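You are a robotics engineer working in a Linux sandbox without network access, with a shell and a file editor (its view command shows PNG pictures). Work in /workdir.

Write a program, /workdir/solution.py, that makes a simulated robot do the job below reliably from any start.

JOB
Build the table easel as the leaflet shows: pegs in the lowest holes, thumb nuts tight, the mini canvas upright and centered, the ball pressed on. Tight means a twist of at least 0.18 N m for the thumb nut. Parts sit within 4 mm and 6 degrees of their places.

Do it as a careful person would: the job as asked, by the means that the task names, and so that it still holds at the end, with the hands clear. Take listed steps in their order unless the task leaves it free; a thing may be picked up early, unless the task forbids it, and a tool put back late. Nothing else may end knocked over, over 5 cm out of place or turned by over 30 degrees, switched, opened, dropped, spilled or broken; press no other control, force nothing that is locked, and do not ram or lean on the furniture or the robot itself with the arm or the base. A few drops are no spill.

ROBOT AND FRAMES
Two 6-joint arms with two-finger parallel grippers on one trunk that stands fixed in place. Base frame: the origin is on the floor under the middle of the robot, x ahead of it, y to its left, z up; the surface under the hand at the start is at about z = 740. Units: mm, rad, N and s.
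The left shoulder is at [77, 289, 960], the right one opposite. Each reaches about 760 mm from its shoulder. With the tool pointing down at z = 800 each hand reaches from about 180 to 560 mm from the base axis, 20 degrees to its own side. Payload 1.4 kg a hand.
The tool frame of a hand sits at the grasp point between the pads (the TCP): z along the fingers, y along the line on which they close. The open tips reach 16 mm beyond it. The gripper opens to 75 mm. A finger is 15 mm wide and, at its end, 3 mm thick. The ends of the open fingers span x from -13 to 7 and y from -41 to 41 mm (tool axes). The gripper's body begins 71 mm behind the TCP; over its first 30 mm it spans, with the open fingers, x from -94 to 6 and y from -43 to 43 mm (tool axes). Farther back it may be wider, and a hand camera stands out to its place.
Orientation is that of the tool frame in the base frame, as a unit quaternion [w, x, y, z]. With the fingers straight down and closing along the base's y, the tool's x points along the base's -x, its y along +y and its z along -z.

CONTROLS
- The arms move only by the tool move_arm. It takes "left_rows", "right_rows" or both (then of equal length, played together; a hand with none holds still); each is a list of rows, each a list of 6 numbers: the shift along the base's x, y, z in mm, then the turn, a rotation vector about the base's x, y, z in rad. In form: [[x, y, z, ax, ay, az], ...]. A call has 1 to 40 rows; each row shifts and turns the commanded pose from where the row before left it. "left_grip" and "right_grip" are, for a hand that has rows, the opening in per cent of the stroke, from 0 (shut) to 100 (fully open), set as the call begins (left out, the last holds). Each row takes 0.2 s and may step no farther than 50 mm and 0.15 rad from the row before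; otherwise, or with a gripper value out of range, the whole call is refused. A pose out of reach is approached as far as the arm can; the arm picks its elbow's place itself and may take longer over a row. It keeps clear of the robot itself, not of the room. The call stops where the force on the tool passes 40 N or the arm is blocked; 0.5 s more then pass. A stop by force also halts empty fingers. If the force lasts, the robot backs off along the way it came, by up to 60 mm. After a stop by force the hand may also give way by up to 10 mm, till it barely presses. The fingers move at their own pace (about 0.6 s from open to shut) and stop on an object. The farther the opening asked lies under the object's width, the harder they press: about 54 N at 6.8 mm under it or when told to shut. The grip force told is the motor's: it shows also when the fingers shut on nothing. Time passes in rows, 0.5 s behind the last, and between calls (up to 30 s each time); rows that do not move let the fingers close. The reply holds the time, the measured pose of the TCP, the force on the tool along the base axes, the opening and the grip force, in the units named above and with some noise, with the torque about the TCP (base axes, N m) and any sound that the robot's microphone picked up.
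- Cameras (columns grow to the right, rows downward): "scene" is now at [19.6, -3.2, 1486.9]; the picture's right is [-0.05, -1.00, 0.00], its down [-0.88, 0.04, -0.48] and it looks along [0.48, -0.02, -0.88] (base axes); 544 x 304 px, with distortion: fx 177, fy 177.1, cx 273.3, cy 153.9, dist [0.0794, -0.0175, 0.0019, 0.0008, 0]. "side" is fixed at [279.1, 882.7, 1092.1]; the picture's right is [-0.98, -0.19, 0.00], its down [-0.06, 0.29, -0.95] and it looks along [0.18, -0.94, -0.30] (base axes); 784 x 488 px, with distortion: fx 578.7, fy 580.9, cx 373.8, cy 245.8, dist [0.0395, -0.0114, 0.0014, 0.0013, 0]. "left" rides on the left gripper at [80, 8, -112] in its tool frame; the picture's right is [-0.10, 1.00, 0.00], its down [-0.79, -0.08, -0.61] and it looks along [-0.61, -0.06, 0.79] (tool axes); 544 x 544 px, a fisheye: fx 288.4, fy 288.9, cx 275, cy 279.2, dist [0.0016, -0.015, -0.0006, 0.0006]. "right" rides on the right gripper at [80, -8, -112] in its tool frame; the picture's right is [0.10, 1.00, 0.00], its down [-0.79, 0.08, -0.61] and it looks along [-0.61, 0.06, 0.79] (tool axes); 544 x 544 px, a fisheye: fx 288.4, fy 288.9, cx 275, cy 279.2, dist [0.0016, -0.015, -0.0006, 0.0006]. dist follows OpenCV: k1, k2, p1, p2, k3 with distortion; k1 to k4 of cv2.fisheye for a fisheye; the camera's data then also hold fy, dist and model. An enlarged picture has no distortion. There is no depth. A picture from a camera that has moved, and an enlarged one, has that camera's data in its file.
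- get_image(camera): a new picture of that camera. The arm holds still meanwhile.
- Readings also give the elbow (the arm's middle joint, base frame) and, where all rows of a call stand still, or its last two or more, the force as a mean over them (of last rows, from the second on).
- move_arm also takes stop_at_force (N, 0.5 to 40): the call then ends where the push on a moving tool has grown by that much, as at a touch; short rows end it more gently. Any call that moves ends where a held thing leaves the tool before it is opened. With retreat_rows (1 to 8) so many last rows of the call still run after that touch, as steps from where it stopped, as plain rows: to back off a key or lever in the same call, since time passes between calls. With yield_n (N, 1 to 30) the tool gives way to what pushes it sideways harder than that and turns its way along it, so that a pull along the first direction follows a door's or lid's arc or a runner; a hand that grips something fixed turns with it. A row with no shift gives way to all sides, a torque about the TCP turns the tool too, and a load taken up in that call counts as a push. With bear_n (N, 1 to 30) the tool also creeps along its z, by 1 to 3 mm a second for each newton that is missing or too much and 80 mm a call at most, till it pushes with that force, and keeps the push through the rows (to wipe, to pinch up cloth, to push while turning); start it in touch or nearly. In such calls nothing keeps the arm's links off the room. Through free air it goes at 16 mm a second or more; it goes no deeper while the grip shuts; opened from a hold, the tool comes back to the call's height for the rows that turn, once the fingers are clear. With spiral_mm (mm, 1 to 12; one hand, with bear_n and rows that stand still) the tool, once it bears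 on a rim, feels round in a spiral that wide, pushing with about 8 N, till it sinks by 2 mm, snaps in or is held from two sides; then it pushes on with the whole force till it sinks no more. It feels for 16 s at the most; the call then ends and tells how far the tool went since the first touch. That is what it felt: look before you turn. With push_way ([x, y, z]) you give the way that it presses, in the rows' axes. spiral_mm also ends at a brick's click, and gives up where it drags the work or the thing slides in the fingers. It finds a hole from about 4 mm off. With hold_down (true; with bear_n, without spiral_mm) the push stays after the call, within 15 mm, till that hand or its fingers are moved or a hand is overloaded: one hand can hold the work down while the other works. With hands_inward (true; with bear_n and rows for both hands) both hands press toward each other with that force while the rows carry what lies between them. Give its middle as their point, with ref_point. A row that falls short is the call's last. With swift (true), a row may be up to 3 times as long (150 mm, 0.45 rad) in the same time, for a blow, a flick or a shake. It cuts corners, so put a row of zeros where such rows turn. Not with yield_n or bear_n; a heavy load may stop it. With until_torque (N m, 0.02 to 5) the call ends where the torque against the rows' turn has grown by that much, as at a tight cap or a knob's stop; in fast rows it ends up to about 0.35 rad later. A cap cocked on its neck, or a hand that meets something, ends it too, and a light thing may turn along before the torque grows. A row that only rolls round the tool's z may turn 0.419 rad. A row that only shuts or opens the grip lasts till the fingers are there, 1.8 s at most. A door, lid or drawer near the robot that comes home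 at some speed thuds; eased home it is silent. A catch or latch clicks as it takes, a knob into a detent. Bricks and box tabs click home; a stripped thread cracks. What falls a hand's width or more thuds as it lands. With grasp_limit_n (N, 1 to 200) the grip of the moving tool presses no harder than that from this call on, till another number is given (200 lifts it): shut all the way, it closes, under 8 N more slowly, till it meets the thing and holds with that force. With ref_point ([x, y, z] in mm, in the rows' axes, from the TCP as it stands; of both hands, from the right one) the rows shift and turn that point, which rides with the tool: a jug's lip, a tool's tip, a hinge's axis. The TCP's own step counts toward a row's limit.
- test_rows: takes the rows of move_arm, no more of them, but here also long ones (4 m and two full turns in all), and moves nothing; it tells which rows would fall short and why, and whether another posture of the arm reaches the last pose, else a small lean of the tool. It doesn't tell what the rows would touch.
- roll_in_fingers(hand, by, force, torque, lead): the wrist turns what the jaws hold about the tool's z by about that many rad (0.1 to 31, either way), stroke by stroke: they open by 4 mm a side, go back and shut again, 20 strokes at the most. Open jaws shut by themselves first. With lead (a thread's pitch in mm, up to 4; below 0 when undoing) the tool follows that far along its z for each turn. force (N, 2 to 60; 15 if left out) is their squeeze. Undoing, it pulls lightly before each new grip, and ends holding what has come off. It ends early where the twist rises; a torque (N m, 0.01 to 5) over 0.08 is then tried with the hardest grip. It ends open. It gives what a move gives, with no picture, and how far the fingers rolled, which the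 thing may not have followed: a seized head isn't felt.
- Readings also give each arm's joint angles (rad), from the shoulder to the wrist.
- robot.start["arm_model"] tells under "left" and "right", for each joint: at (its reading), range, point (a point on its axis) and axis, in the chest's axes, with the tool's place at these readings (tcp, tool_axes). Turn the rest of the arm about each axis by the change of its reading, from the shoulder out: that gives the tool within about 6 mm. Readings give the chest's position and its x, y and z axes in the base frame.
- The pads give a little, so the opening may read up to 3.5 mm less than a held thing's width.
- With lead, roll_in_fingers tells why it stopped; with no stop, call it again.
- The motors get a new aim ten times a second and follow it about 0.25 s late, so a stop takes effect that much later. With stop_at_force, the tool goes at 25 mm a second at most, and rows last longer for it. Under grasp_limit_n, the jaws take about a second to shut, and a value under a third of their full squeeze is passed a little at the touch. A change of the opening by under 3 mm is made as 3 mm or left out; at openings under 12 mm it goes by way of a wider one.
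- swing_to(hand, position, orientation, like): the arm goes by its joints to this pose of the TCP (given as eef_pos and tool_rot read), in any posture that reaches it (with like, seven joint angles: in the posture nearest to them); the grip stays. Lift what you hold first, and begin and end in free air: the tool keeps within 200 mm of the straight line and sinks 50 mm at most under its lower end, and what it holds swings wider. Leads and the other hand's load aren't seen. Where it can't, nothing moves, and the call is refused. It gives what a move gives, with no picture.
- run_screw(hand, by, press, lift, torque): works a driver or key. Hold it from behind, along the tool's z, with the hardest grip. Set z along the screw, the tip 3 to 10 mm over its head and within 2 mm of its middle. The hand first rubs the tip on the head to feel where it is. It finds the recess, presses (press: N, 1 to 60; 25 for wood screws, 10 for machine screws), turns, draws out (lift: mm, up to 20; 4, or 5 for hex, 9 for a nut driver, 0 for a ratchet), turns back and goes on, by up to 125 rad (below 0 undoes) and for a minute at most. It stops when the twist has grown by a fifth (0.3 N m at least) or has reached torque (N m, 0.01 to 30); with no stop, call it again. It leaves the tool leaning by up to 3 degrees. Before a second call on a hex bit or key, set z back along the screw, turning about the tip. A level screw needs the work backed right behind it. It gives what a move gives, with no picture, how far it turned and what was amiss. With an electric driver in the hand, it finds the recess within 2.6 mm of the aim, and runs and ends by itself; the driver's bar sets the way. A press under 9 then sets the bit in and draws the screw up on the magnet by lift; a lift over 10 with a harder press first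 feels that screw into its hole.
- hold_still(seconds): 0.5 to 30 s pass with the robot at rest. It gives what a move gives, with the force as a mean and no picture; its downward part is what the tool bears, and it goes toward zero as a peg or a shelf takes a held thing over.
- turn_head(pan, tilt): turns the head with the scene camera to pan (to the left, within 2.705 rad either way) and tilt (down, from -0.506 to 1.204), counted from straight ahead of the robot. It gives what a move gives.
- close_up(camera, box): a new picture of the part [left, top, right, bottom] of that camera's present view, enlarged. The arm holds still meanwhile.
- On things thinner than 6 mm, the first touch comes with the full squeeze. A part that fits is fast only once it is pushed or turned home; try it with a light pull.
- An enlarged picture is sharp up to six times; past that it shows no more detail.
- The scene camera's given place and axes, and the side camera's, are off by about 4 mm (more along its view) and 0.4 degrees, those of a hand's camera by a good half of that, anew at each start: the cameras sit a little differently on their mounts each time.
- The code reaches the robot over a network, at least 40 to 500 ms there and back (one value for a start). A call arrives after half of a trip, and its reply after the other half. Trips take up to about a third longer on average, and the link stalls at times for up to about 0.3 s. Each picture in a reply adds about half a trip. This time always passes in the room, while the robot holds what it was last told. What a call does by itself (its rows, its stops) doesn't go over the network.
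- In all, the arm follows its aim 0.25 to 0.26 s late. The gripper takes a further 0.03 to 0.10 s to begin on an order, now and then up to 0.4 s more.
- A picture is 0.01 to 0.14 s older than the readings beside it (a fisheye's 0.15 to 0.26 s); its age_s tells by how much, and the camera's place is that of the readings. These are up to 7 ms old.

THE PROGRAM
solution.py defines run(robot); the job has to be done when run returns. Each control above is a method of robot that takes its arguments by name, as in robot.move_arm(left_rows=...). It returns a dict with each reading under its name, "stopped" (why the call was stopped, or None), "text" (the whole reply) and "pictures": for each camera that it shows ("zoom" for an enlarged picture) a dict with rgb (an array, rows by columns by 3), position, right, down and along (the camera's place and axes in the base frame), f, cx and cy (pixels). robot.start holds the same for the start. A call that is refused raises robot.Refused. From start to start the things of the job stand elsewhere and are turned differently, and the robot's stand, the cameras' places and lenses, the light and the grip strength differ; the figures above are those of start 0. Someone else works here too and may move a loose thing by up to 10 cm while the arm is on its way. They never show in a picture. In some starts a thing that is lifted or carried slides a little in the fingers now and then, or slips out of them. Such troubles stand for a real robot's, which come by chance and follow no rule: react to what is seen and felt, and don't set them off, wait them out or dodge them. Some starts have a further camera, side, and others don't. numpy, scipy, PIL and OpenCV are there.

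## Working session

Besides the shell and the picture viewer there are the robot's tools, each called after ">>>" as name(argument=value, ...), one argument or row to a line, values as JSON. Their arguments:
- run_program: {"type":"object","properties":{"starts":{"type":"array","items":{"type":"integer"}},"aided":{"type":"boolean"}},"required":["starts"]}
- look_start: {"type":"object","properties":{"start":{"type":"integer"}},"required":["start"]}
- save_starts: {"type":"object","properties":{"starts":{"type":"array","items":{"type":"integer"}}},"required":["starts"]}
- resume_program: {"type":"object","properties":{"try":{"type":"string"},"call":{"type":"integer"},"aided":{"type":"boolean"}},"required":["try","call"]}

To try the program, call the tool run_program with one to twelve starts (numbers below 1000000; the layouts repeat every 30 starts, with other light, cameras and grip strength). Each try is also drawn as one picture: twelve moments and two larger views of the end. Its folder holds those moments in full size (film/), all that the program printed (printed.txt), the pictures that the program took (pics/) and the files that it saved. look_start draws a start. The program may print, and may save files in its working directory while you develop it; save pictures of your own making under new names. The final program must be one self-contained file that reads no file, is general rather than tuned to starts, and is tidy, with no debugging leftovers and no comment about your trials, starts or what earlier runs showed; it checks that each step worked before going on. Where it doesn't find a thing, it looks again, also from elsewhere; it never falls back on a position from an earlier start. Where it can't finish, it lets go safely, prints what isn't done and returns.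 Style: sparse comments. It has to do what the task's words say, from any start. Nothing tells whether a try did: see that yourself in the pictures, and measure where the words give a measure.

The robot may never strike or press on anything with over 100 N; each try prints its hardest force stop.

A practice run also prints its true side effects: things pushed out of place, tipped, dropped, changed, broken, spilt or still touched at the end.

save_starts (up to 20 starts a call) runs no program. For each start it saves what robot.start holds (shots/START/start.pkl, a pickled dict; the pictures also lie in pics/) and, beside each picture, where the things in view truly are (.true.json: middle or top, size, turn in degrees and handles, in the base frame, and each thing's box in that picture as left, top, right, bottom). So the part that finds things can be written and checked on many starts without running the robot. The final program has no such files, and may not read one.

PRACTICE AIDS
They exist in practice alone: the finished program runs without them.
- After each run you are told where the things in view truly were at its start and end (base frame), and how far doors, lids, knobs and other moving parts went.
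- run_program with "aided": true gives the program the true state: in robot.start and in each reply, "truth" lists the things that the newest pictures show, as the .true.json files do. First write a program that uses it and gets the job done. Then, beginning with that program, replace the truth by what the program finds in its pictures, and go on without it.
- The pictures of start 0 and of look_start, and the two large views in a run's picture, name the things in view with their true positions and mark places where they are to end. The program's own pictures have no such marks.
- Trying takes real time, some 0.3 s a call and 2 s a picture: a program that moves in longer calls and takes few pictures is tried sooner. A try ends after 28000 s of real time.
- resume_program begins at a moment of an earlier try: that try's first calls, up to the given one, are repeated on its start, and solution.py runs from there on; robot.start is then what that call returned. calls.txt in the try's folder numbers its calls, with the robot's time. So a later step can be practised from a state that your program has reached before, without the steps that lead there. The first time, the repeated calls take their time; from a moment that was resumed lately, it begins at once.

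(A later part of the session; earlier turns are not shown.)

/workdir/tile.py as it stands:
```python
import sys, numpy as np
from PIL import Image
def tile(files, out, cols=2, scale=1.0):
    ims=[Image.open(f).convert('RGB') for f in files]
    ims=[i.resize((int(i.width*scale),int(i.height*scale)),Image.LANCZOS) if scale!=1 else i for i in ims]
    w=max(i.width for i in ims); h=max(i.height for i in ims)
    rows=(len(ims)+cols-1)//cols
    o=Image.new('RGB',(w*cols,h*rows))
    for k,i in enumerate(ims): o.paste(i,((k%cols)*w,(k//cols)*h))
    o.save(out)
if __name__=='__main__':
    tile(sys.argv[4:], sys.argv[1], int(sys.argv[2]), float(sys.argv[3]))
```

```bash
cd /workdir && d=runs/029_start8; grep -n "" $d/log.txt | sed -n '/DIRECT upright/,/CLOCK/p' | head -75 | grep -v -e "shown" | sed -E "s/\('(base|upright)', //g; s/array//g" | cut -c1-190 | head -52
```

```text
110:DIRECT upright left 0.82 [[-0.0, 1.0, 0.0, 0.0], [0.13, 0.0, 0.99, -10.65], [0.99, 0.0, -0.13, 73.4]]
111:look upright 0.94 [1.4  0.61 1.38] [ 0.59 -0.   -1.02 -0.   -0.19  0.  ] [ 0.13 -0.04  0.72 -0.02  0.02  0.01]
112:look upright 0.88 [1.32] [-0.36  0.    0.25  0.    0.1  -0.  ] [-0.04  0.11  0.38 -0.02 -0.01  0.  ]
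113:at grip [-0.53 -0.18 -0.15 -0.34  0.22 -0.02] None [-0.55 -0.75  1.42]
114:shut 15.2 16 [1.07 1.06 0.  ]
115:hold upright 0.88 [ 0.15 -0.64  0.03  0.54 -0.02  0.21] 15.2
116:line up [0.]
117:hold upright 0.87 [-0.08 -0.43  0.21  0.05  0.22 -0.38] 15.2
118:eye 714 32 2.6 258 [ 0.14  0.97 -0.18] [-0.16 -0.35 -0.92]
119:   watch upright [0.9), 0.89)] [([-0.09, -0.5 , -1.62,  0.54,  0.47,  0.27]), ([ 0.49,  0.77, -0.91,  0.38,  0.21,  0.28])]
121: sight [ 1.82  2.21 39.5   0.11  0.55 -0.62] at 24.0 [-2.63  0.48  0.97]
122:SAVED 0h call 94
123:   watch upright [0.87), 0.87)] [([ 0.76,  0.17,  0.75, -0.04,  0.04,  0.09]), ([-0.36, -0.07,  0.43, -0.01,  0.04,  0.01])]
125: sight [-0.57  2.46 30.09  0.25  0.17 -0.09] at 24.0 [-2.9  0.6  0.6]
126:   watch upright [0.86), 0.86)] [([-0.14,  0.07, -0.1 , -0.03, -0.06, -0.01]), ([-0.  ,  0.05, -0.17, -0.03,  0.02,  0.01])]
128: sight [ 1.09  0.97 25.57 -0.01 -0.25  0.21] at 24.0 [ 2.1  0.2 -2. ]
129:   watch upright [0.86), 0.86)] [([-0.43, -0.02,  0.25, -0.01,  0.07,  0.07]), ([-0.23,  0.09,  0.09, -0.02,  0.03,  0.02])]
131: sight [ 0.89  0.59 25.71 -0.09 -0.25  0.21] at 24.0 [ 0.3  0.7 -1.1]
132:   watch upright [0.86), 0.84)] [([ 0.47, -0.18,  0.02, -0.  ,  0.07, -0.  ]), ([0.03, 0.06, 0.15, 0.01, 0.05, 0.02])]
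134: sight [-0.32  0.12 24.6   0.16 -0.    0.26] at 24.0 [-2.2 -0.2  1.5]
135:   watch upright [0.87), 0.85)] [([ 0.02,  0.05,  0.24, -0.02, -0.  ,  0.02]), ([-0.06, -0.09,  0.18, -0.01,  0.  , -0.01])]
137: sight [-0.38  0.04 24.6   0.41 -0.17  0.38] at 24.0 [-4.1  0.3  3.5]
138:MISS
139:   watch upright [0.87), 0.87)] [([-0.64, -0.09, -0.04,  0.02, -0.01, -0.  ]), ([ 0.16,  0.05, -0.04,  0.  , -0.01, -0.01])]
141: sight [ 0.43 -0.77 28.44 -0.41 -0.27  0.19] at 24.0 [-0.1  0.1 -0.1]
142:   watch upright [0.86), 0.85)] [([ 0.67, -0.01, -0.15,  0.04,  0.02,  0.02]), ([-0.06,  0.04, -0.  ,  0.02, -0.04, -0.01])]
144: sight [ 0.17 -0.29 24.58  0.3  -0.33  0.29] at 24.0 [ 0.9 -0.7  1.4]
145:   watch upright [0.86), 0.85)] [([-0.04, -0.19, -0.68,  0.09,  0.03, -0.01]), ([ 0.25,  0.2 , -0.38,  0.04, -0.02,  0.01])]
147: sight [ 0.11  0.24 24.62  0.64 -0.39  0.38] at 24.0 [-2.9  0.8  3.7]
148:MISS
149:   watch upright [0.88), 0.87)] [([-0.28,  0.3 ,  0.61, -0.11, -0.1 , -0.01]), ([-0.14, -0.25,  0.23, -0.05,  0.01, -0.03])]
151: sight [ 0.95  0.47 28.48 -0.87  0.06  0.03] at 24.0 [ 0.2 -0.7 -1. ]
152:   watch upright [0.87), 0.86)] [([ 0.03, -0.12,  0.18, -0.01,  0.02,  0.08]), ([-0.1 ,  0.1 ,  0.13, -0.02,  0.05,  0.02])]
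154: sight [ 0.42  1.44 22.6   0.31 -0.21  0.18] at 24.0 [-3.1 -0.8  2.1]
155:   watch upright [0.9), 0.87)] [([-0.  ,  0.03,  0.42,  0.02,  0.12,  0.01]), ([-0.06, -0.14,  0.34,  0.03, -0.03, -0.01])]
157: sight [ 0.73  0.03 21.83 -0.31 -0.53 -0.01] at 24.0 [-3.7 -1.7  2.4]
158:   watch upright [0.89), 0.86)] [([ 0.69, -0.18, -0.66,  0.03,  0.23, -0.11]), ([ 0.11,  0.2 , -0.33,  0.02,  0.01,  0.01])]
160: sight [ 0.49  0.68 11.22  2.   -1.12  1.12] at 8 [-3.06  1.66  6.35]
161:   watch upright [0.84), 0.84)] [([-0.04, -0.26, -1.28,  0.13,  0.11, -0.12]), ([ 0.32,  0.38, -0.81,  0.07, -0.01,  0.05])]
163: sight [ 0.08  2.34 10.63  3.37 -1.24  1.08] at 8 [-3.65  2.4   7.64]
164:   watch upright [0.84), 0.85)] [([ 0.54, -0.28, -0.45,  0.06,  0.09,  0.02]), ([ 0.11,  0.27, -0.11,  0.01, -0.01,  0.01])]
166: sight [-0.11  2.79  9.8   3.35 -0.92  1.13] at 8 [0.93 2.36 7.72]
167:HOME False
168:   watch upright [0.62), 0.87)] [([-0.47,  0.36,  1.04, -0.25, -0.22,  0.05]), ([-0.41, -0.35,  0.6 , -0.08,  0.13, -0.02])]
170: seated [-0.06  0.61  9.78 -1.12 -0.53 -0.87]
171:SAVED 1 call 151
172:CLOCK 201 30
173:DIRECT upright left 0.82 [[-0.0, 1.0, 0.0, 0.0], [0.13, 0.0, 0.99, -10.65], [0.99, 0.0, -0.13, 73.4]]
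174:look upright 0.88 [1.3  0.65 1.28] [ 0.96 -0.   -0.82 -0.   -0.22  0.  ] [ 0.21 -0.03  1.23 -0.01 -0.09  0.01]
175:look upright 0.91 [1.37] [ 0.    0.    0.28  0.    0.08 -0.  ] [-0.1   0.   -0.06 -0.01 -0.07 -0.  ]
176:at grip [-0.2  -0.54  0.42  0.   -0.27 -0.16] None [-0.68 -0.49  1.22]
177:shut 15.2 16 [-1.33 -1.21  0.91]
```

```bash
cd /workdir && d=runs/029_start8; python tile.py /tmp/t.jpg 2 0.7 $d/w002.jpg $d/w003.jpg $d/w012.jpg $d/w016.jpg
```

```text
(no output)
```

View /tmp/t.jpg

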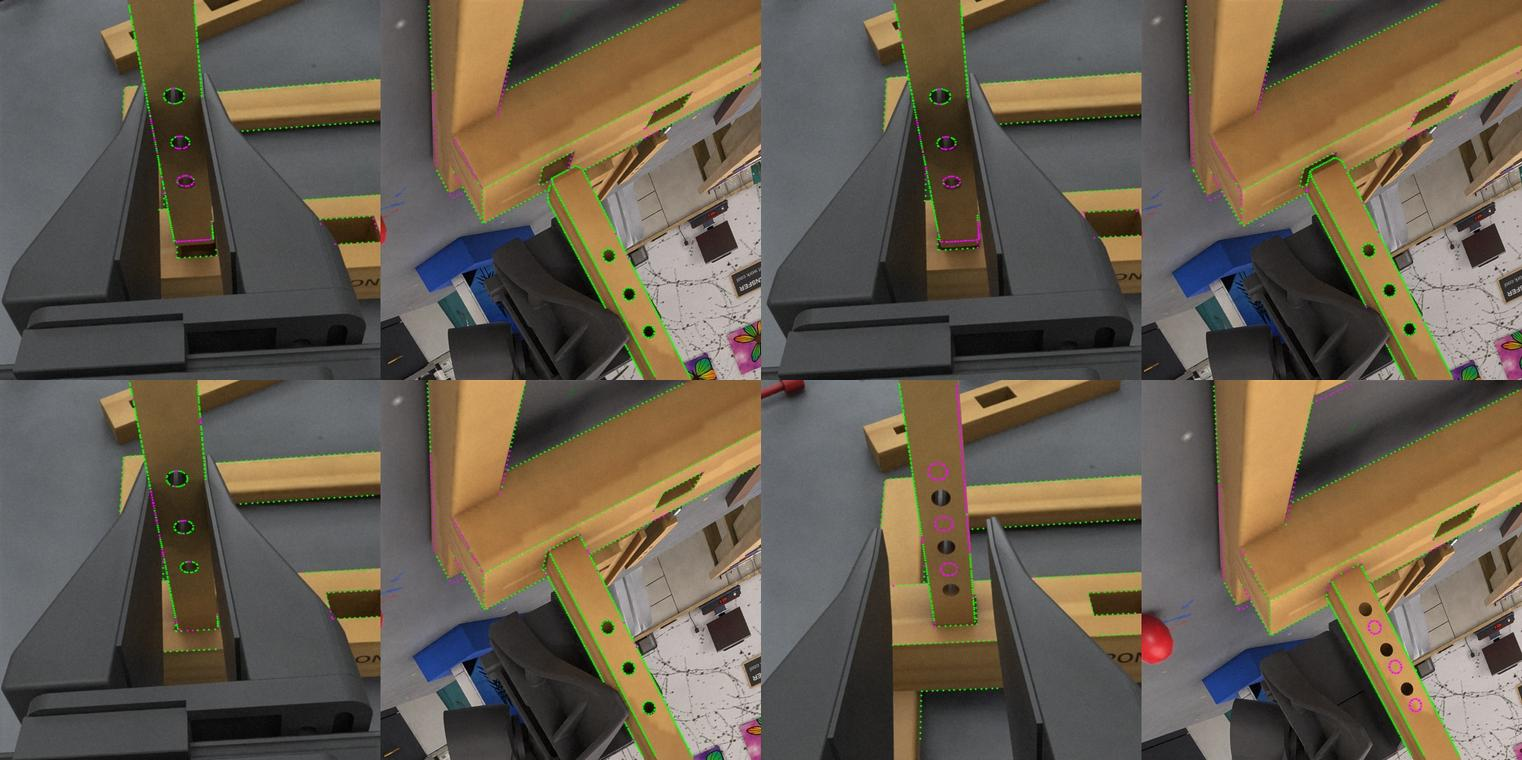

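```bash
cd /workdir && ls && wc -l src/* && cat build.sh x10.py xall.py dev_head.py
```

```text
__pycache__
build.sh
dev_head.py
err.pkl
exp1.py
exp2.py
exp3.py
exp4.py
exp5.py
fake.py
geo.json
geo.py
geo_new.json
lastlog.sh
lib.py
meas.py
old
pics
runs
shots
solution.py
src
start0
study.py
study2.py
t_col.py
t_det.py
t_err0.py
t_err1.py
t_err2.py
t_err3.py
t_fing.py
t_fl.py
t_geo.py
t_grip.py
t_grip2.py
t_kin.py
t_lag.py
t_mos.py
t_pick.py
t_reach.py
t_site.py
tile.py
tmp
x1.py
x10.py
x2.py
x3.py
x4.py
x5.py
x6.py
x7.py
x8.py
x9.py
xall.py
    91 src/a_geom.py
    59 src/b_kin.py
    71 src/c_cam.py
   111 src/d_shape.py
    75 src/e_parts.py
   236 src/f_fit.py
   187 src/g_arm.py
   137 src/h_plan.py
    98 src/i_grips.py
   162 src/i_plot.py
   120 src/j_bench.py
   156 src/j_survey.py
   193 src/k_handle.py
   222 src/l_mate.py
    90 src/l_nut.py
   119 src/m_site.py
   105 src/n_build.py
  2232 total
#!/bin/bash
# build.sh extra.py...  -> solution.py (dev build)
cd /workdir; cat src/[a-y]_*.py dev_head.py "$@" > solution.py; python -m py_compile solution.py && wc -l solution.py
def job(b, first):
    t0 = time.time()
    if first < -1:
        b.prepare(); save('p', b)
    if first < 0:
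        b.persist(b.make_site); save('0', b)
    for n in range(max(first, 0), 12):
        b.persist(b.install, SEATS[n]); save(f'{n + 1}', b)
        log('CLOCK', round(time.time() - t0), round(time.process_time()))
    for a in b.arms: b.park(a)
def run(robot):
    job(Builder(Spy(robot)), -2)

import pickle, time, traceback
LOG = open("log.txt", "w")
np.set_printoptions(precision=2, suppress=True, linewidth=200)
def log(*a):
    print(*a, file=LOG, flush=True)
NAMES={'easel base':'base','easel upright':'upright','ledge peg':'peg','canvas ledge':'ledge','cross rail':'rail','thumb nut':'nut','easel mast':'mast','mini canvas':'canvas','canvas clamp':'clamp','mast ball':'ball','canvas holder':'holder','peg holder':'block'}
def truth_pose(t):
    T=pose(t['centre'],rot(EZ*t['yaw']*DEG)@rot(EX*t['tilt']*DEG))
    if t['name']=='mini canvas': return T@turn(EX,-math.pi/2)@shift(0,0,-75)
    if t['name']=='ledge peg': T=T@turn(EX,math.pi)
    return T@shift(0,0,-t['size'][2]/2)
def aided(robot, cls=None):
    b = (cls or Planner)(Spy(robot))
    b.things = [new_thing(NAMES[t['name']], truth_pose(t), 1, 1) for t in robot.start['truth'] if t['name'] in NAMES]
    b.of_kind('base')[0].loosen()
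    x = b.of_kind('block')[0].T[0, 3] + 340
    b.edge = x - 340 - 95
    b.fixtures = [Node(np.eye(4), shape=Shape(WHITE).solid([(x + a, y, z) for y in (-400, 300) for a, z in ((0, 740), (150, 1010), (250, 740))]).done())]
    for a in b.arms: b.aim_camera(a)
    for a in b.arms: a.follow([PARKED])
    return b

class Spy:
    def __init__(self, robot, calls=0):
        self.__dict__.update(r=robot, calls=calls, start=robot.start, Refused=robot.Refused, last=None)
    def __getattr__(self, name):
        f = getattr(self.r, name)
        def call(**kw):
            self.calls += 1
            r = f(**kw); self.last = r
            extra = [l for l in r['text'].split('\n') if not l.startswith(('time', 'left_', 'right_', 'chest', 'head', 'left j', 'right j', 'picture', 'truth')) and l.strip()]
            if extra and name not in ('get_image', 'close_up'): log('   #', self.calls, name, *extra)
            return r
        return call
class _P(pickle.Pickler):
    def persistent_id(self, o):
        if isinstance(o, Spy): return ('robot',)
        if isinstance(o, type) and globals().get(o.__name__) is o and o.__module__ == __name__: return ('class', o.__name__)
        if isinstance(o, Shape):
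            for k, s in SHAPES.items():
                if s is o: return ('shape', k)
        if isinstance(o, Seat): return ('seat', SEATS.index(o))
def save(tag, b, **more):
    with open(f'state_{tag}.pkl', 'wb') as f: _P(f).dump((b, b.robot.calls, more))
    log('SAVED', tag, 'call', b.robot.calls)
def load(robot, path):
    spy = Spy(robot)
    class U(pickle.Unpickler):
        def persistent_load(self, p):
            return spy if p[0] == 'robot' else globals()[p[1]] if p[0] == 'class' else SHAPES[p[1]] if p[0] == 'shape' else SEATS[p[1]]
    b, spy.calls, more = U(open('/workdir/runs/' + path, 'rb')).load()
    return b, more
def truth(b, *kinds):
    return [(NAMES[t['name']], t['centre'], t['yaw'], t['tilt']) for t in b.robot.get_image(camera='scene')['truth'] if NAMES.get(t['name']) in kinds]
SHOWN = [0]
def show(fit, views):
    ims = []
    for view in views:
        im = view.rgb.copy()
        for t in fit.traces:
            if t.view is not view: continue
            for p, h in zip(t.uv + t.offsets()[:, None] * t.across, t.hit):
                cv2.circle(im, tuple(int(round(c * 16)) for c in p), 12, (0, 255, 0) if h > .3 else (255, 0, 255), -1, cv2.LINE_AA, 4)
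        ims.append(cv2.resize(im, (544, 544)) if im.shape[:2] != (544, 544) else im)
    SHOWN[0] += 1
    cv2.imwrite(f'w{SHOWN[0]:03d}.jpg', np.hstack(ims)[..., ::-1]); log('     shown', SHOWN[0])
```

```bash
cd /workdir && cat src/a_geom.py src/b_kin.py src/c_cam.py src/d_shape.py src/e_parts.py
```

```text
import math

import cv2
import numpy as np
from scipy import ndimage
from scipy.spatial import ConvexHull, cKDTree
from scipy.spatial.transform import Rotation

EX, EY, EZ = np.eye(3)
DEG = math.pi / 180
MM_DEG = np.array([1, 1, 1, DEG, DEG, DEG])
norm = np.linalg.norm


# ---------------------------------------------------------------- poses

def unit(v):
    v = np.asarray(v, float)
    return v / norm(v)


def rot(v):
    return cv2.Rodrigues(np.asarray(v, float).reshape(3, 1))[0]


def rotvec(R):
    return Rotation.from_matrix(R).as_rotvec()


def pose(p=(0, 0, 0), R=None):
    T = np.eye(4)
    T[:3, 3] = p
    if R is not None:
        T[:3, :3] = R
    return T


def shift(x=0.0, y=0.0, z=0.0):
    return pose((x, y, z))


def turn(axis, angle):
    return pose(R=rot(np.asarray(axis) * angle))


def inv(T):
    return pose(-T[:3, :3].T @ T[:3, 3], T[:3, :3].T)


def apply(T, pts):
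    origin = T[:3, 3] if T.ndim == 2 else T[..., None, :3, 3]
    return np.asarray(pts, float) @ np.swapaxes(T[..., :3, :3], -1, -2) + origin


def moved(T, d):
    T = np.array(T, float)
    T[..., :3, 3] += d
    return T


def frame(p, z, y):
    z = unit(z)
    x = unit(np.cross(y, z))
    return pose(p, np.column_stack([x, np.cross(z, x), z]))


def gap_between(A, B):
    """Shift and turn (base axes) that take pose A to pose B."""
    turned = B[..., :3, :3] @ np.swapaxes(A[..., :3, :3], -1, -2)
    return np.concatenate([B[..., :3, 3] - A[..., :3, 3], rotvec(turned)], -1)


def stepped(T, d):
    return pose(T[:3, 3] + d[:3], rot(d[3:]) @ T[:3, :3])


def line(A, B, n):
    d = gap_between(A, B)
    return np.array([stepped(A, d * i / n) for i in range(n + 1)])


def yaw_of(T):
    return math.atan2(T[1, 0], T[0, 0])


def wrap(a):
    return (a + math.pi) % (2 * math.pi) - math.pi


def from_reading(p, q):
    return pose(p, Rotation.from_quat([q[1], q[2], q[3], q[0]]).as_matrix())


# ---------------------------------------------------------------- arm kinematics

UPPER, FORE, FORE_BEND, WRIST, HAND, CRANK = 264.0, 252.24, 0.2402, 74.0, 166.4, 44.0
Q_LOW = np.array([-2.583, -1.535, 0.035, -1.535, 0.035, -2.059])
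Q_HIGH = np.array([3.019, 2.059, 3.054, 1.535, 3.106, 2.059])
SIDE = {"left": 1.0, "right": -1.0}


def chain(hand, q):
    """Joint points, joint axes and tool pose for six joint angles (or a stack of them)."""
    s = SIDE[hand]
    q = np.moveaxis(np.asarray(q, float), -1, 0)[..., None]
    out = np.cos(q[0]) * EX - s * np.sin(q[0]) * EY
    n = s * np.sin(q[0]) * EX + np.cos(q[0]) * EY

    def way(a):
        return np.sin(a) * out + np.cos(a) * EZ

    root = 0 * out + (60.0, 300.0 * s, 960.0)
    shoulder = root + 20 * out
    elbow = shoulder + UPPER * way(q[1])
    knuckle = elbow + FORE * way(q[1] + q[2] - FORE_BEND)
    pitch, tilt, roll = q[1] + q[2] + q[3], s * (q[4] - math.pi / 2), -s * q[5]
    d, a = way(pitch), way(pitch - math.pi / 2)
    wrist = knuckle + WRIST * d
    z, y0 = np.cos(tilt) * d + np.sin(tilt) * n, np.cos(tilt) * n - np.sin(tilt) * d
    x, y = np.sin(roll) * y0 - np.cos(roll) * a, np.cos(roll) * y0 + np.sin(roll) * a
    tool = np.zeros(out.shape[:-1] + (4, 4))
    tool[..., :3, :] = np.stack([x, y, z, wrist + HAND * z + CRANK * x], -1)
    tool[..., 3, 3] = 1
    points = np.stack([root, shoulder, elbow, knuckle, wrist, wrist], -2)
    return points, np.stack([0 * out - s * EZ, n, n, n, s * a, -s * z], -2), tool


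def joints_for(hand, T, offset=0.0):
    """Elbow-up joint angles for a tool pose (or a stack), and the room (rad) left to the nearest limit."""
    s = SIDE[hand]
    x, z = T[..., :3, 0], T[..., :3, 2]
    w = T[..., :3, 3] - HAND * z - CRANK * x - (60.0, 300.0 * s, 960.0)
    az = np.arctan2(w[..., 1], w[..., 0])

    def in_arm_plane(v):
        return (v[..., 0] * np.cos(az) + v[..., 1] * np.sin(az), v[..., 1] * np.cos(az) - v[..., 0] * np.sin(az),
                v[..., 2])

    (z_out, z_side, z_up), (x_out, x_side, x_up) = in_arm_plane(z), in_arm_plane(x)
    tilt, pitch = np.arcsin(np.clip(z_side, -1, 1)), np.arctan2(z_out, z_up) % (2 * math.pi)
    sin, cos = np.sin(pitch), np.cos(pitch)
    r, h = np.hypot(w[..., 0], w[..., 1]) - 20 - WRIST * sin, w[..., 2] - WRIST * cos
    span = np.hypot(r, h)
    bend = np.arccos(np.clip((span ** 2 - UPPER ** 2 - FORE ** 2) / (2 * UPPER * FORE), -1, 1))
    q2 = np.arctan2(r, h) - np.arctan2(FORE * np.sin(bend), UPPER + FORE * np.cos(bend))
    q3 = bend + FORE_BEND
    roll = np.arctan2(np.cos(tilt) * x_side - z_side * (sin * x_out + cos * x_up), cos * x_out - sin * x_up)
    q = np.stack([-s * az, q2, q3, pitch - q2 - q3, math.pi / 2 + s * tilt, -s * roll], -1)
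    room = np.minimum(q - offset - Q_LOW, Q_HIGH - q + offset).min(-1)
    return q, np.minimum(room, (UPPER + FORE - span) / 100)


# ---------------------------------------------------------------- cameras

class View:
    """One picture with its camera model; T is the camera's pose (right, down, along)."""

    def __init__(self, pic):
        self.rgb = np.asarray(pic["rgb"], np.uint8)
        self.smooth = self.rgb.astype(np.float32)
        self.h, self.w = self.rgb.shape[:2]
        u, _, vt = np.linalg.svd(np.column_stack([pic["right"], pic["down"], pic["along"]]))
        self.T = pose(pic["position"], u @ vt)
        self.f = np.array([pic["f"], pic.get("fy", pic["f"])], float)
        self.c = np.array([pic["cx"], pic["cy"]], float)
        self.dist = np.asarray(pic["dist"], float) if "dist" in pic else None
        self.fisheye = pic.get("model") == "fisheye"

    def _bend(self, t):
        k, t2 = self.dist, t * t
        return t * (1 + t2 * (k[0] + t2 * (k[1] + t2 * (k[2] + t2 * k[3]))))

    def _warp(self, n):
        k = self.dist
        x, y = n[..., 0], n[..., 1]
        r2 = np.minimum(x * x + y * y, 5.0)
        g = 1 + r2 * (k[0] + r2 * (k[1] + r2 * k[4]))
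        return np.stack([x * g + 2 * k[2] * x * y + k[3] * (r2 + 2 * x * x),
                         y * g + k[2] * (r2 + 2 * y * y) + 2 * k[3] * x * y], -1)

    def pixels(self, P):
        """Pixels of points given in the camera's own axes."""
        P = np.asarray(P, float)
        if self.fisheye:
            r = np.maximum(np.hypot(P[..., 0], P[..., 1]), 1e-9)
            n = P[..., :2] * (self._bend(np.minimum(np.arctan2(r, P[..., 2]), 1.8)) / r)[..., None]
        else:
            n = P[..., :2] / np.maximum(P[..., 2:], 1e-3)
            if self.dist is not None:
                n = self._warp(n)
        return n * self.f + self.c

    def project(self, P):
        return self.pixels(apply(inv(self.T), P))

    def rays(self, uv):
        """Unit rays in the camera's own axes."""
        n = (np.asarray(uv, float) - self.c) / self.f
        if self.fisheye:
            r = np.maximum(np.hypot(n[..., 0], n[..., 1]), 1e-9)
            t = r.copy()
            for _ in range(8):
                t += r - self._bend(t)
            return np.concatenate([n * (np.sin(t) / r)[..., None], np.cos(t)[..., None]], -1)
        m = n.copy()
        if self.dist is not None:
            for _ in range(15):
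                m += n - self._warp(m)
        d = np.concatenate([m, np.ones_like(m[..., :1])], -1)
        return d / norm(d, axis=-1, keepdims=True)

    def on_level(self, uv, z):
        d = self.rays(uv) @ self.T[:3, :3].T
        return self.T[:3, 3] + d * ((z - self.T[2, 3]) / np.minimum(d[..., 2:], -1e-3))

    def box_around(self, P, least=50):
        """A square part of the picture that holds points given in the camera's own axes."""
        uv = np.clip(self.pixels(P), 0, (self.w, self.h))
        half = min(max(least, (uv.max(0) - uv.min(0)).max() / 2), min(self.w, self.h) / 2)
        middle = np.clip((uv.max(0) + uv.min(0)) / 2, half, (self.w - half, self.h - half))
        return [int(v) for v in np.r_[middle - half, middle + half]]


# ---------------------------------------------------------------- shapes

GREY, WOOD, BROWN, RED, BRASS, BLUE, WHITE, STEEL, BLACK = range(9)
CHROMA = np.array([[0, 0], [.28, .12], [.23, .15], [.48, .5], [.4, .1], [-.42, -.12], [.02, .01], [0, 0], [0, 0]])
SHARP, ROUND, RIM, HIDDEN = range(4)


class Shape:
    """Convex solids with the edges that a camera can see on them."""

    def __init__(self, tint):
        self.tint = tint
        self.verts, self.planes = np.zeros((0, 3)), np.zeros((0, 4))
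        self.first, self.tints, self.hulls = [], [], []
        self.edges, self.sides, self.kinds = [], [], []

    def solid(self, pts, tint=None, T=np.eye(4), seen=True, smooth=0.7):
        pts = apply(T, pts)
        hull = ConvexHull(pts)
        eq, base = hull.equations, len(self.verts)
        for i, simplex in enumerate(hull.simplices):
            for k, j in enumerate(hull.neighbors[i]):
                cos = eq[i, :3] @ eq[j, :3]
                if j > i and cos < 0.99999 and seen:
                    self.edges.append(np.delete(simplex, k) + base)
                    self.sides.append([eq[i, :3], eq[j, :3]])
                    self.kinds.append(SHARP if cos < smooth else ROUND)
        self.first.append(len(self.planes))
        self.tints.append(self.tint if tint is None else tint)
        self.hulls.append(pts)
        self.planes = np.vstack([self.planes, np.unique(eq.round(5), axis=0)])
        self.verts = np.vstack([self.verts, pts])
        return self

    def box(self, xs, ys, zs, **kw):
        return self.solid([(x, y, z) for x in xs for y in ys for z in zs], **kw)

    def bar(self, levels, **kw):
        """Rectangular sections (half width, half depth, z) joined along z."""
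        return self.solid([(sx * a, sy * b, z) for a, b, z in levels for sx in (-1, 1) for sy in (-1, 1)], **kw)

    def lathe(self, levels, n=20, **kw):
        a = np.arange(n) * 2 * math.pi / n
        grow = 2 / (1 + math.cos(math.pi / n))
        return self.solid([(grow * r * math.cos(t), grow * r * math.sin(t), z) for r, z in levels for t in a], **kw)

    def rim(self, pts, T):
        """The mouth of a hole: a loop in the plane z = 0 of T, anticlockwise seen from +z."""
        base, n = len(self.verts), len(pts)
        pts = np.array([(x, y, 0.0) for x, y in pts])
        for i in range(n):
            inward = unit(np.cross(EZ, pts[(i + 1) % n] - pts[i]))
            self.edges.append(np.array([i, (i + 1) % n]) + base)
            self.sides.append([T[:3, 2], T[:3, :3] @ inward])
            self.kinds.append(RIM)
        self.verts = np.vstack([self.verts, apply(T, pts)])
        return self

    def slot(self, a, b, T):
        return self.rim([(-a, -b), (a, -b), (a, b), (-a, b)], T)

    def bore(self, r, T):
        return self.rim([(r * math.cos(t), r * math.sin(t)) for t in np.arange(16) * math.pi / 8], T)

    def done(self):
        self.edges = np.array(self.edges, int).reshape(-1, 2)
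        self.sides = np.array(self.sides, float).reshape(-1, 2, 3)
        self.kinds, self.tints = np.array(self.kinds, int), np.array(self.tints, int)
        self.low, self.high = self.verts.min(0), self.verts.max(0)
        self.centre = (self.low + self.high) / 2
        self.radius = norm(self.verts - self.centre, axis=1).max()
        return self

    def cast(self, origin, rays):
        """Distance, normal and tint where rays (own axes) first meet the shape."""
        n, d = self.planes[:, :3], self.planes[:, 3]
        den = rays @ n.T
        den[np.abs(den) < 1e-9] = 1e-9
        t = -(n @ origin + d) / den
        entry = np.where(den < 0, t, -np.inf)
        near = np.maximum.reduceat(entry, self.first, axis=1)
        far = np.minimum.reduceat(np.where(den > 0, t, np.inf), self.first, axis=1)
        near = np.where((near < far) & (near > 0), near, np.inf)
        which = near.argmin(1)
        dist = near[np.arange(len(rays)), which]
        face = np.abs(entry - np.where(np.isfinite(dist), dist, 0)[:, None]).argmin(1)
        return dist, n[face], self.tints[which]

    def distance(self, pts):
        """A lower bound of the points' distance from the shape, negative inside."""
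        d = pts @ self.planes[:, :3].T + self.planes[:, 3]
        return np.maximum.reduceat(d, self.first, axis=1).min(1)

    def cloud(self, step):
        """Points about `step` apart on the surface, corners first."""
        pts = [self.verts]
        for hull in self.hulls:
            for a, b, c in hull[ConvexHull(hull).simplices]:
                n = int(max(norm(a - b), norm(b - c), norm(c - a)) / step * 2) + 1
                u, v = (w[:, None] / n for w in np.triu_indices(n + 1))
                pts.append(a * u + b * (v - u) + c * (1 - v))
        pts = np.vstack(pts)
        pts = pts[self.distance(pts) > -0.1]
        tree, keep = cKDTree(pts), np.ones(len(pts), bool)
        for i in range(len(pts)):
            if keep[i]:
                keep[tree.query_ball_point(pts[i], 0.7 * step)] = False
                keep[i] = True
        return pts[keep]


# ---------------------------------------------------------------- the kit and the gripper

TABLE = 740.0
BEAM = shift(0, -22.67, 45) @ turn(EX, -10 * DEG)
SOCKET_X, SOCKET_DEPTH = 65.0, 24.0
LEDGE_HOLES, CLAMP_HOLE = 13.7, 13.0


def eased_box(xs, ys, zs, c=0.8):
    corners = np.array([(x, y, z) for x in xs for y in ys for z in zs], float)
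    return [p - np.sign(p - corners.mean(0)) * c * (1 - e) for p in corners for e in np.eye(3)]


def kit_shapes():
    base = Shape(WOOD).box((-105, 105), (-17, 17), (-30, 0), T=BEAM).slot(11.25, 6.25, BEAM)
    base.solid(eased_box((-83.3, 83.3), (57.7, 79.4), (5.5, 18.5)), smooth=0.5)
    ledge = Shape(WOOD).box((-110, 110), (-0.8, 28), (0, 20)).box((-110, 110), (-28, -0.8), (0, 12))
    ledge.box((-110, 110), (-28, -22), (12, 19.6)).slot(11.9, 6.85, shift(0, LEDGE_HOLES, 20))
    rail = Shape(WOOD).box((-85, 85), (-14.5, 14.5), (0, 16)).slot(11.85, 6.7, shift(0, 0, 16))
    clamp = Shape(WOOD).box((-25, 25), (-29, 29), (7, 27)).slot(11.7, 6.6, shift(0, CLAMP_HOLE, 27))
    upright = Shape(WOOD).bar([(6.5, 6.5, 0), (8, 8, 3.1), (8, 8, 145), (6.8, 6.8, 148.4)], smooth=0.8)
    upright.lathe([(2.8, 148.4), (2.8, 176)], n=12, tint=STEEL)
    holder = Shape(BLUE).box((-110, 110), (-10, 10), (0, 6), seen=False)
    for k in (-1, 1):
        base.solid(eased_box((k * 83.3, k * 105), (-87.4, 87.4), (3.8, 20.6)), smooth=0.5)
        base.slot(8.25, 8.25, BEAM @ shift(k * SOCKET_X))
        ledge.slot(8.8, 8.8, shift(k * SOCKET_X, LEDGE_HOLES, 20))
        rail.slot(3.7, 3.7, shift(k * SOCKET_X, 0, 16))
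        clamp.box((-25, 25), (k * 23.2, k * 29), (0, 7))
        holder.box((-110, 110), (k * 10, k * 35), (0, 30))
        for z in (42, 62, 82):
            upright.bore(3, shift(0, k * 8, z) @ turn(EX, -k * math.pi / 2))
    mast = Shape(BROWN).bar([(8.1, 3.5, 0), (11, 6, 7), (11, 6, 245.8), (9.4, 4.4, 247.5)], smooth=0.8)
    mast.lathe([(3.9, 247.5), (3.9, 256)], n=16)
    peg = Shape(RED).lathe([(7, 0), (7, 13.2)]).lathe([(2.75, 13.2), (2.75, 35), (1.7, 38)], n=16)
    nut = Shape(BRASS).lathe([(12.7, 4.2), (12.7, 13.3), (12, 14)], n=24, smooth=0.8)
    nut.lathe([(7.7, 0), (7.7, 4.2)]).bore(3.2, shift(0, 0, 14))
    ball = Shape(RED).lathe([(13 * math.cos(a), 10 + 13 * math.sin(a)) for a in np.linspace(-0.87, 1.5, 12)], n=24)
    canvas = Shape(WHITE).box((-100, 100), (-8.9, 9), (0, 150))
    canvas.box((-100, 100), (-9, -8.9), (0, 150), tint=BLUE, seen=False)
    block = Shape(BLUE).box((-40, 40), (-20, 20), (0, 30))
    shapes = dict(base=base, upright=upright, peg=peg, ledge=ledge, rail=rail, nut=nut, mast=mast, canvas=canvas,
                  clamp=clamp, ball=ball, holder=holder, block=block)
    return {name: s.done() for name, s in shapes.items()}


def finger_shape(gap, sides=(-1, 1), end=3):
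    sections = [(15.95, -6, 0.3, 3.3), (-8.9, -25.4, 0.4, 7.55), (-41.5, -57.6, 3.4, 21.3), (-57, -98, 3.4, 24)]
    s = Shape(BLACK)
    for k in sides:
        for i in range(end):
            s.solid([(x, k * (gap / 2 + y), z) for z, rear, inner, outer in sections[i:i + 2]
                     for x in (rear, 5.7) for y in (inner, outer)], smooth=-1, seen=i < 2)
    return s.done()


def hand_cloud():
    """Balls that cover the gripper: centres, their shift per mm of opening, and radii."""
    body = Shape(BLACK).box((-90, 2), (-40, 40), (-83, -62)).box((-87, -77), (-7, 7), (-105, -83))
    body.lathe([(25, -185), (25, -83)], T=shift(-44)).box((-20, 80), (-5, 5), (-123, -121))
    body.box((79, 95), (-14, 14), (-126, -108))
    pieces = [(body.done().cloud(14), 0, 7)]
    for k in (-1, 1):
        whole = finger_shape(0, [k]).cloud(12)
        pieces += [(finger_shape(0, [k], 1).cloud(6), k, 0), (whole[whole[:, 2] < -12], k, 1.5)]
    return (np.vstack([p for p, _, _ in pieces]), np.concatenate([np.full(len(p), k / 2) for p, k, _ in pieces]),
            np.concatenate([np.full(len(p), float(r)) for p, _, r in pieces]))


SHAPES = kit_shapes()
CLOUDS = {name: s.cloud(max(7.0, s.radius / 9)) for name, s in SHAPES.items()}
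HAND_BODY = Shape(BLACK).box((-98, 7), (-45, 45), (-90, -57)).lathe([(31, -230), (31, -90)], n=8, T=shift(-44)).done()
HAND_POINTS, HAND_SLIDE, HAND_RADII = hand_cloud()
```

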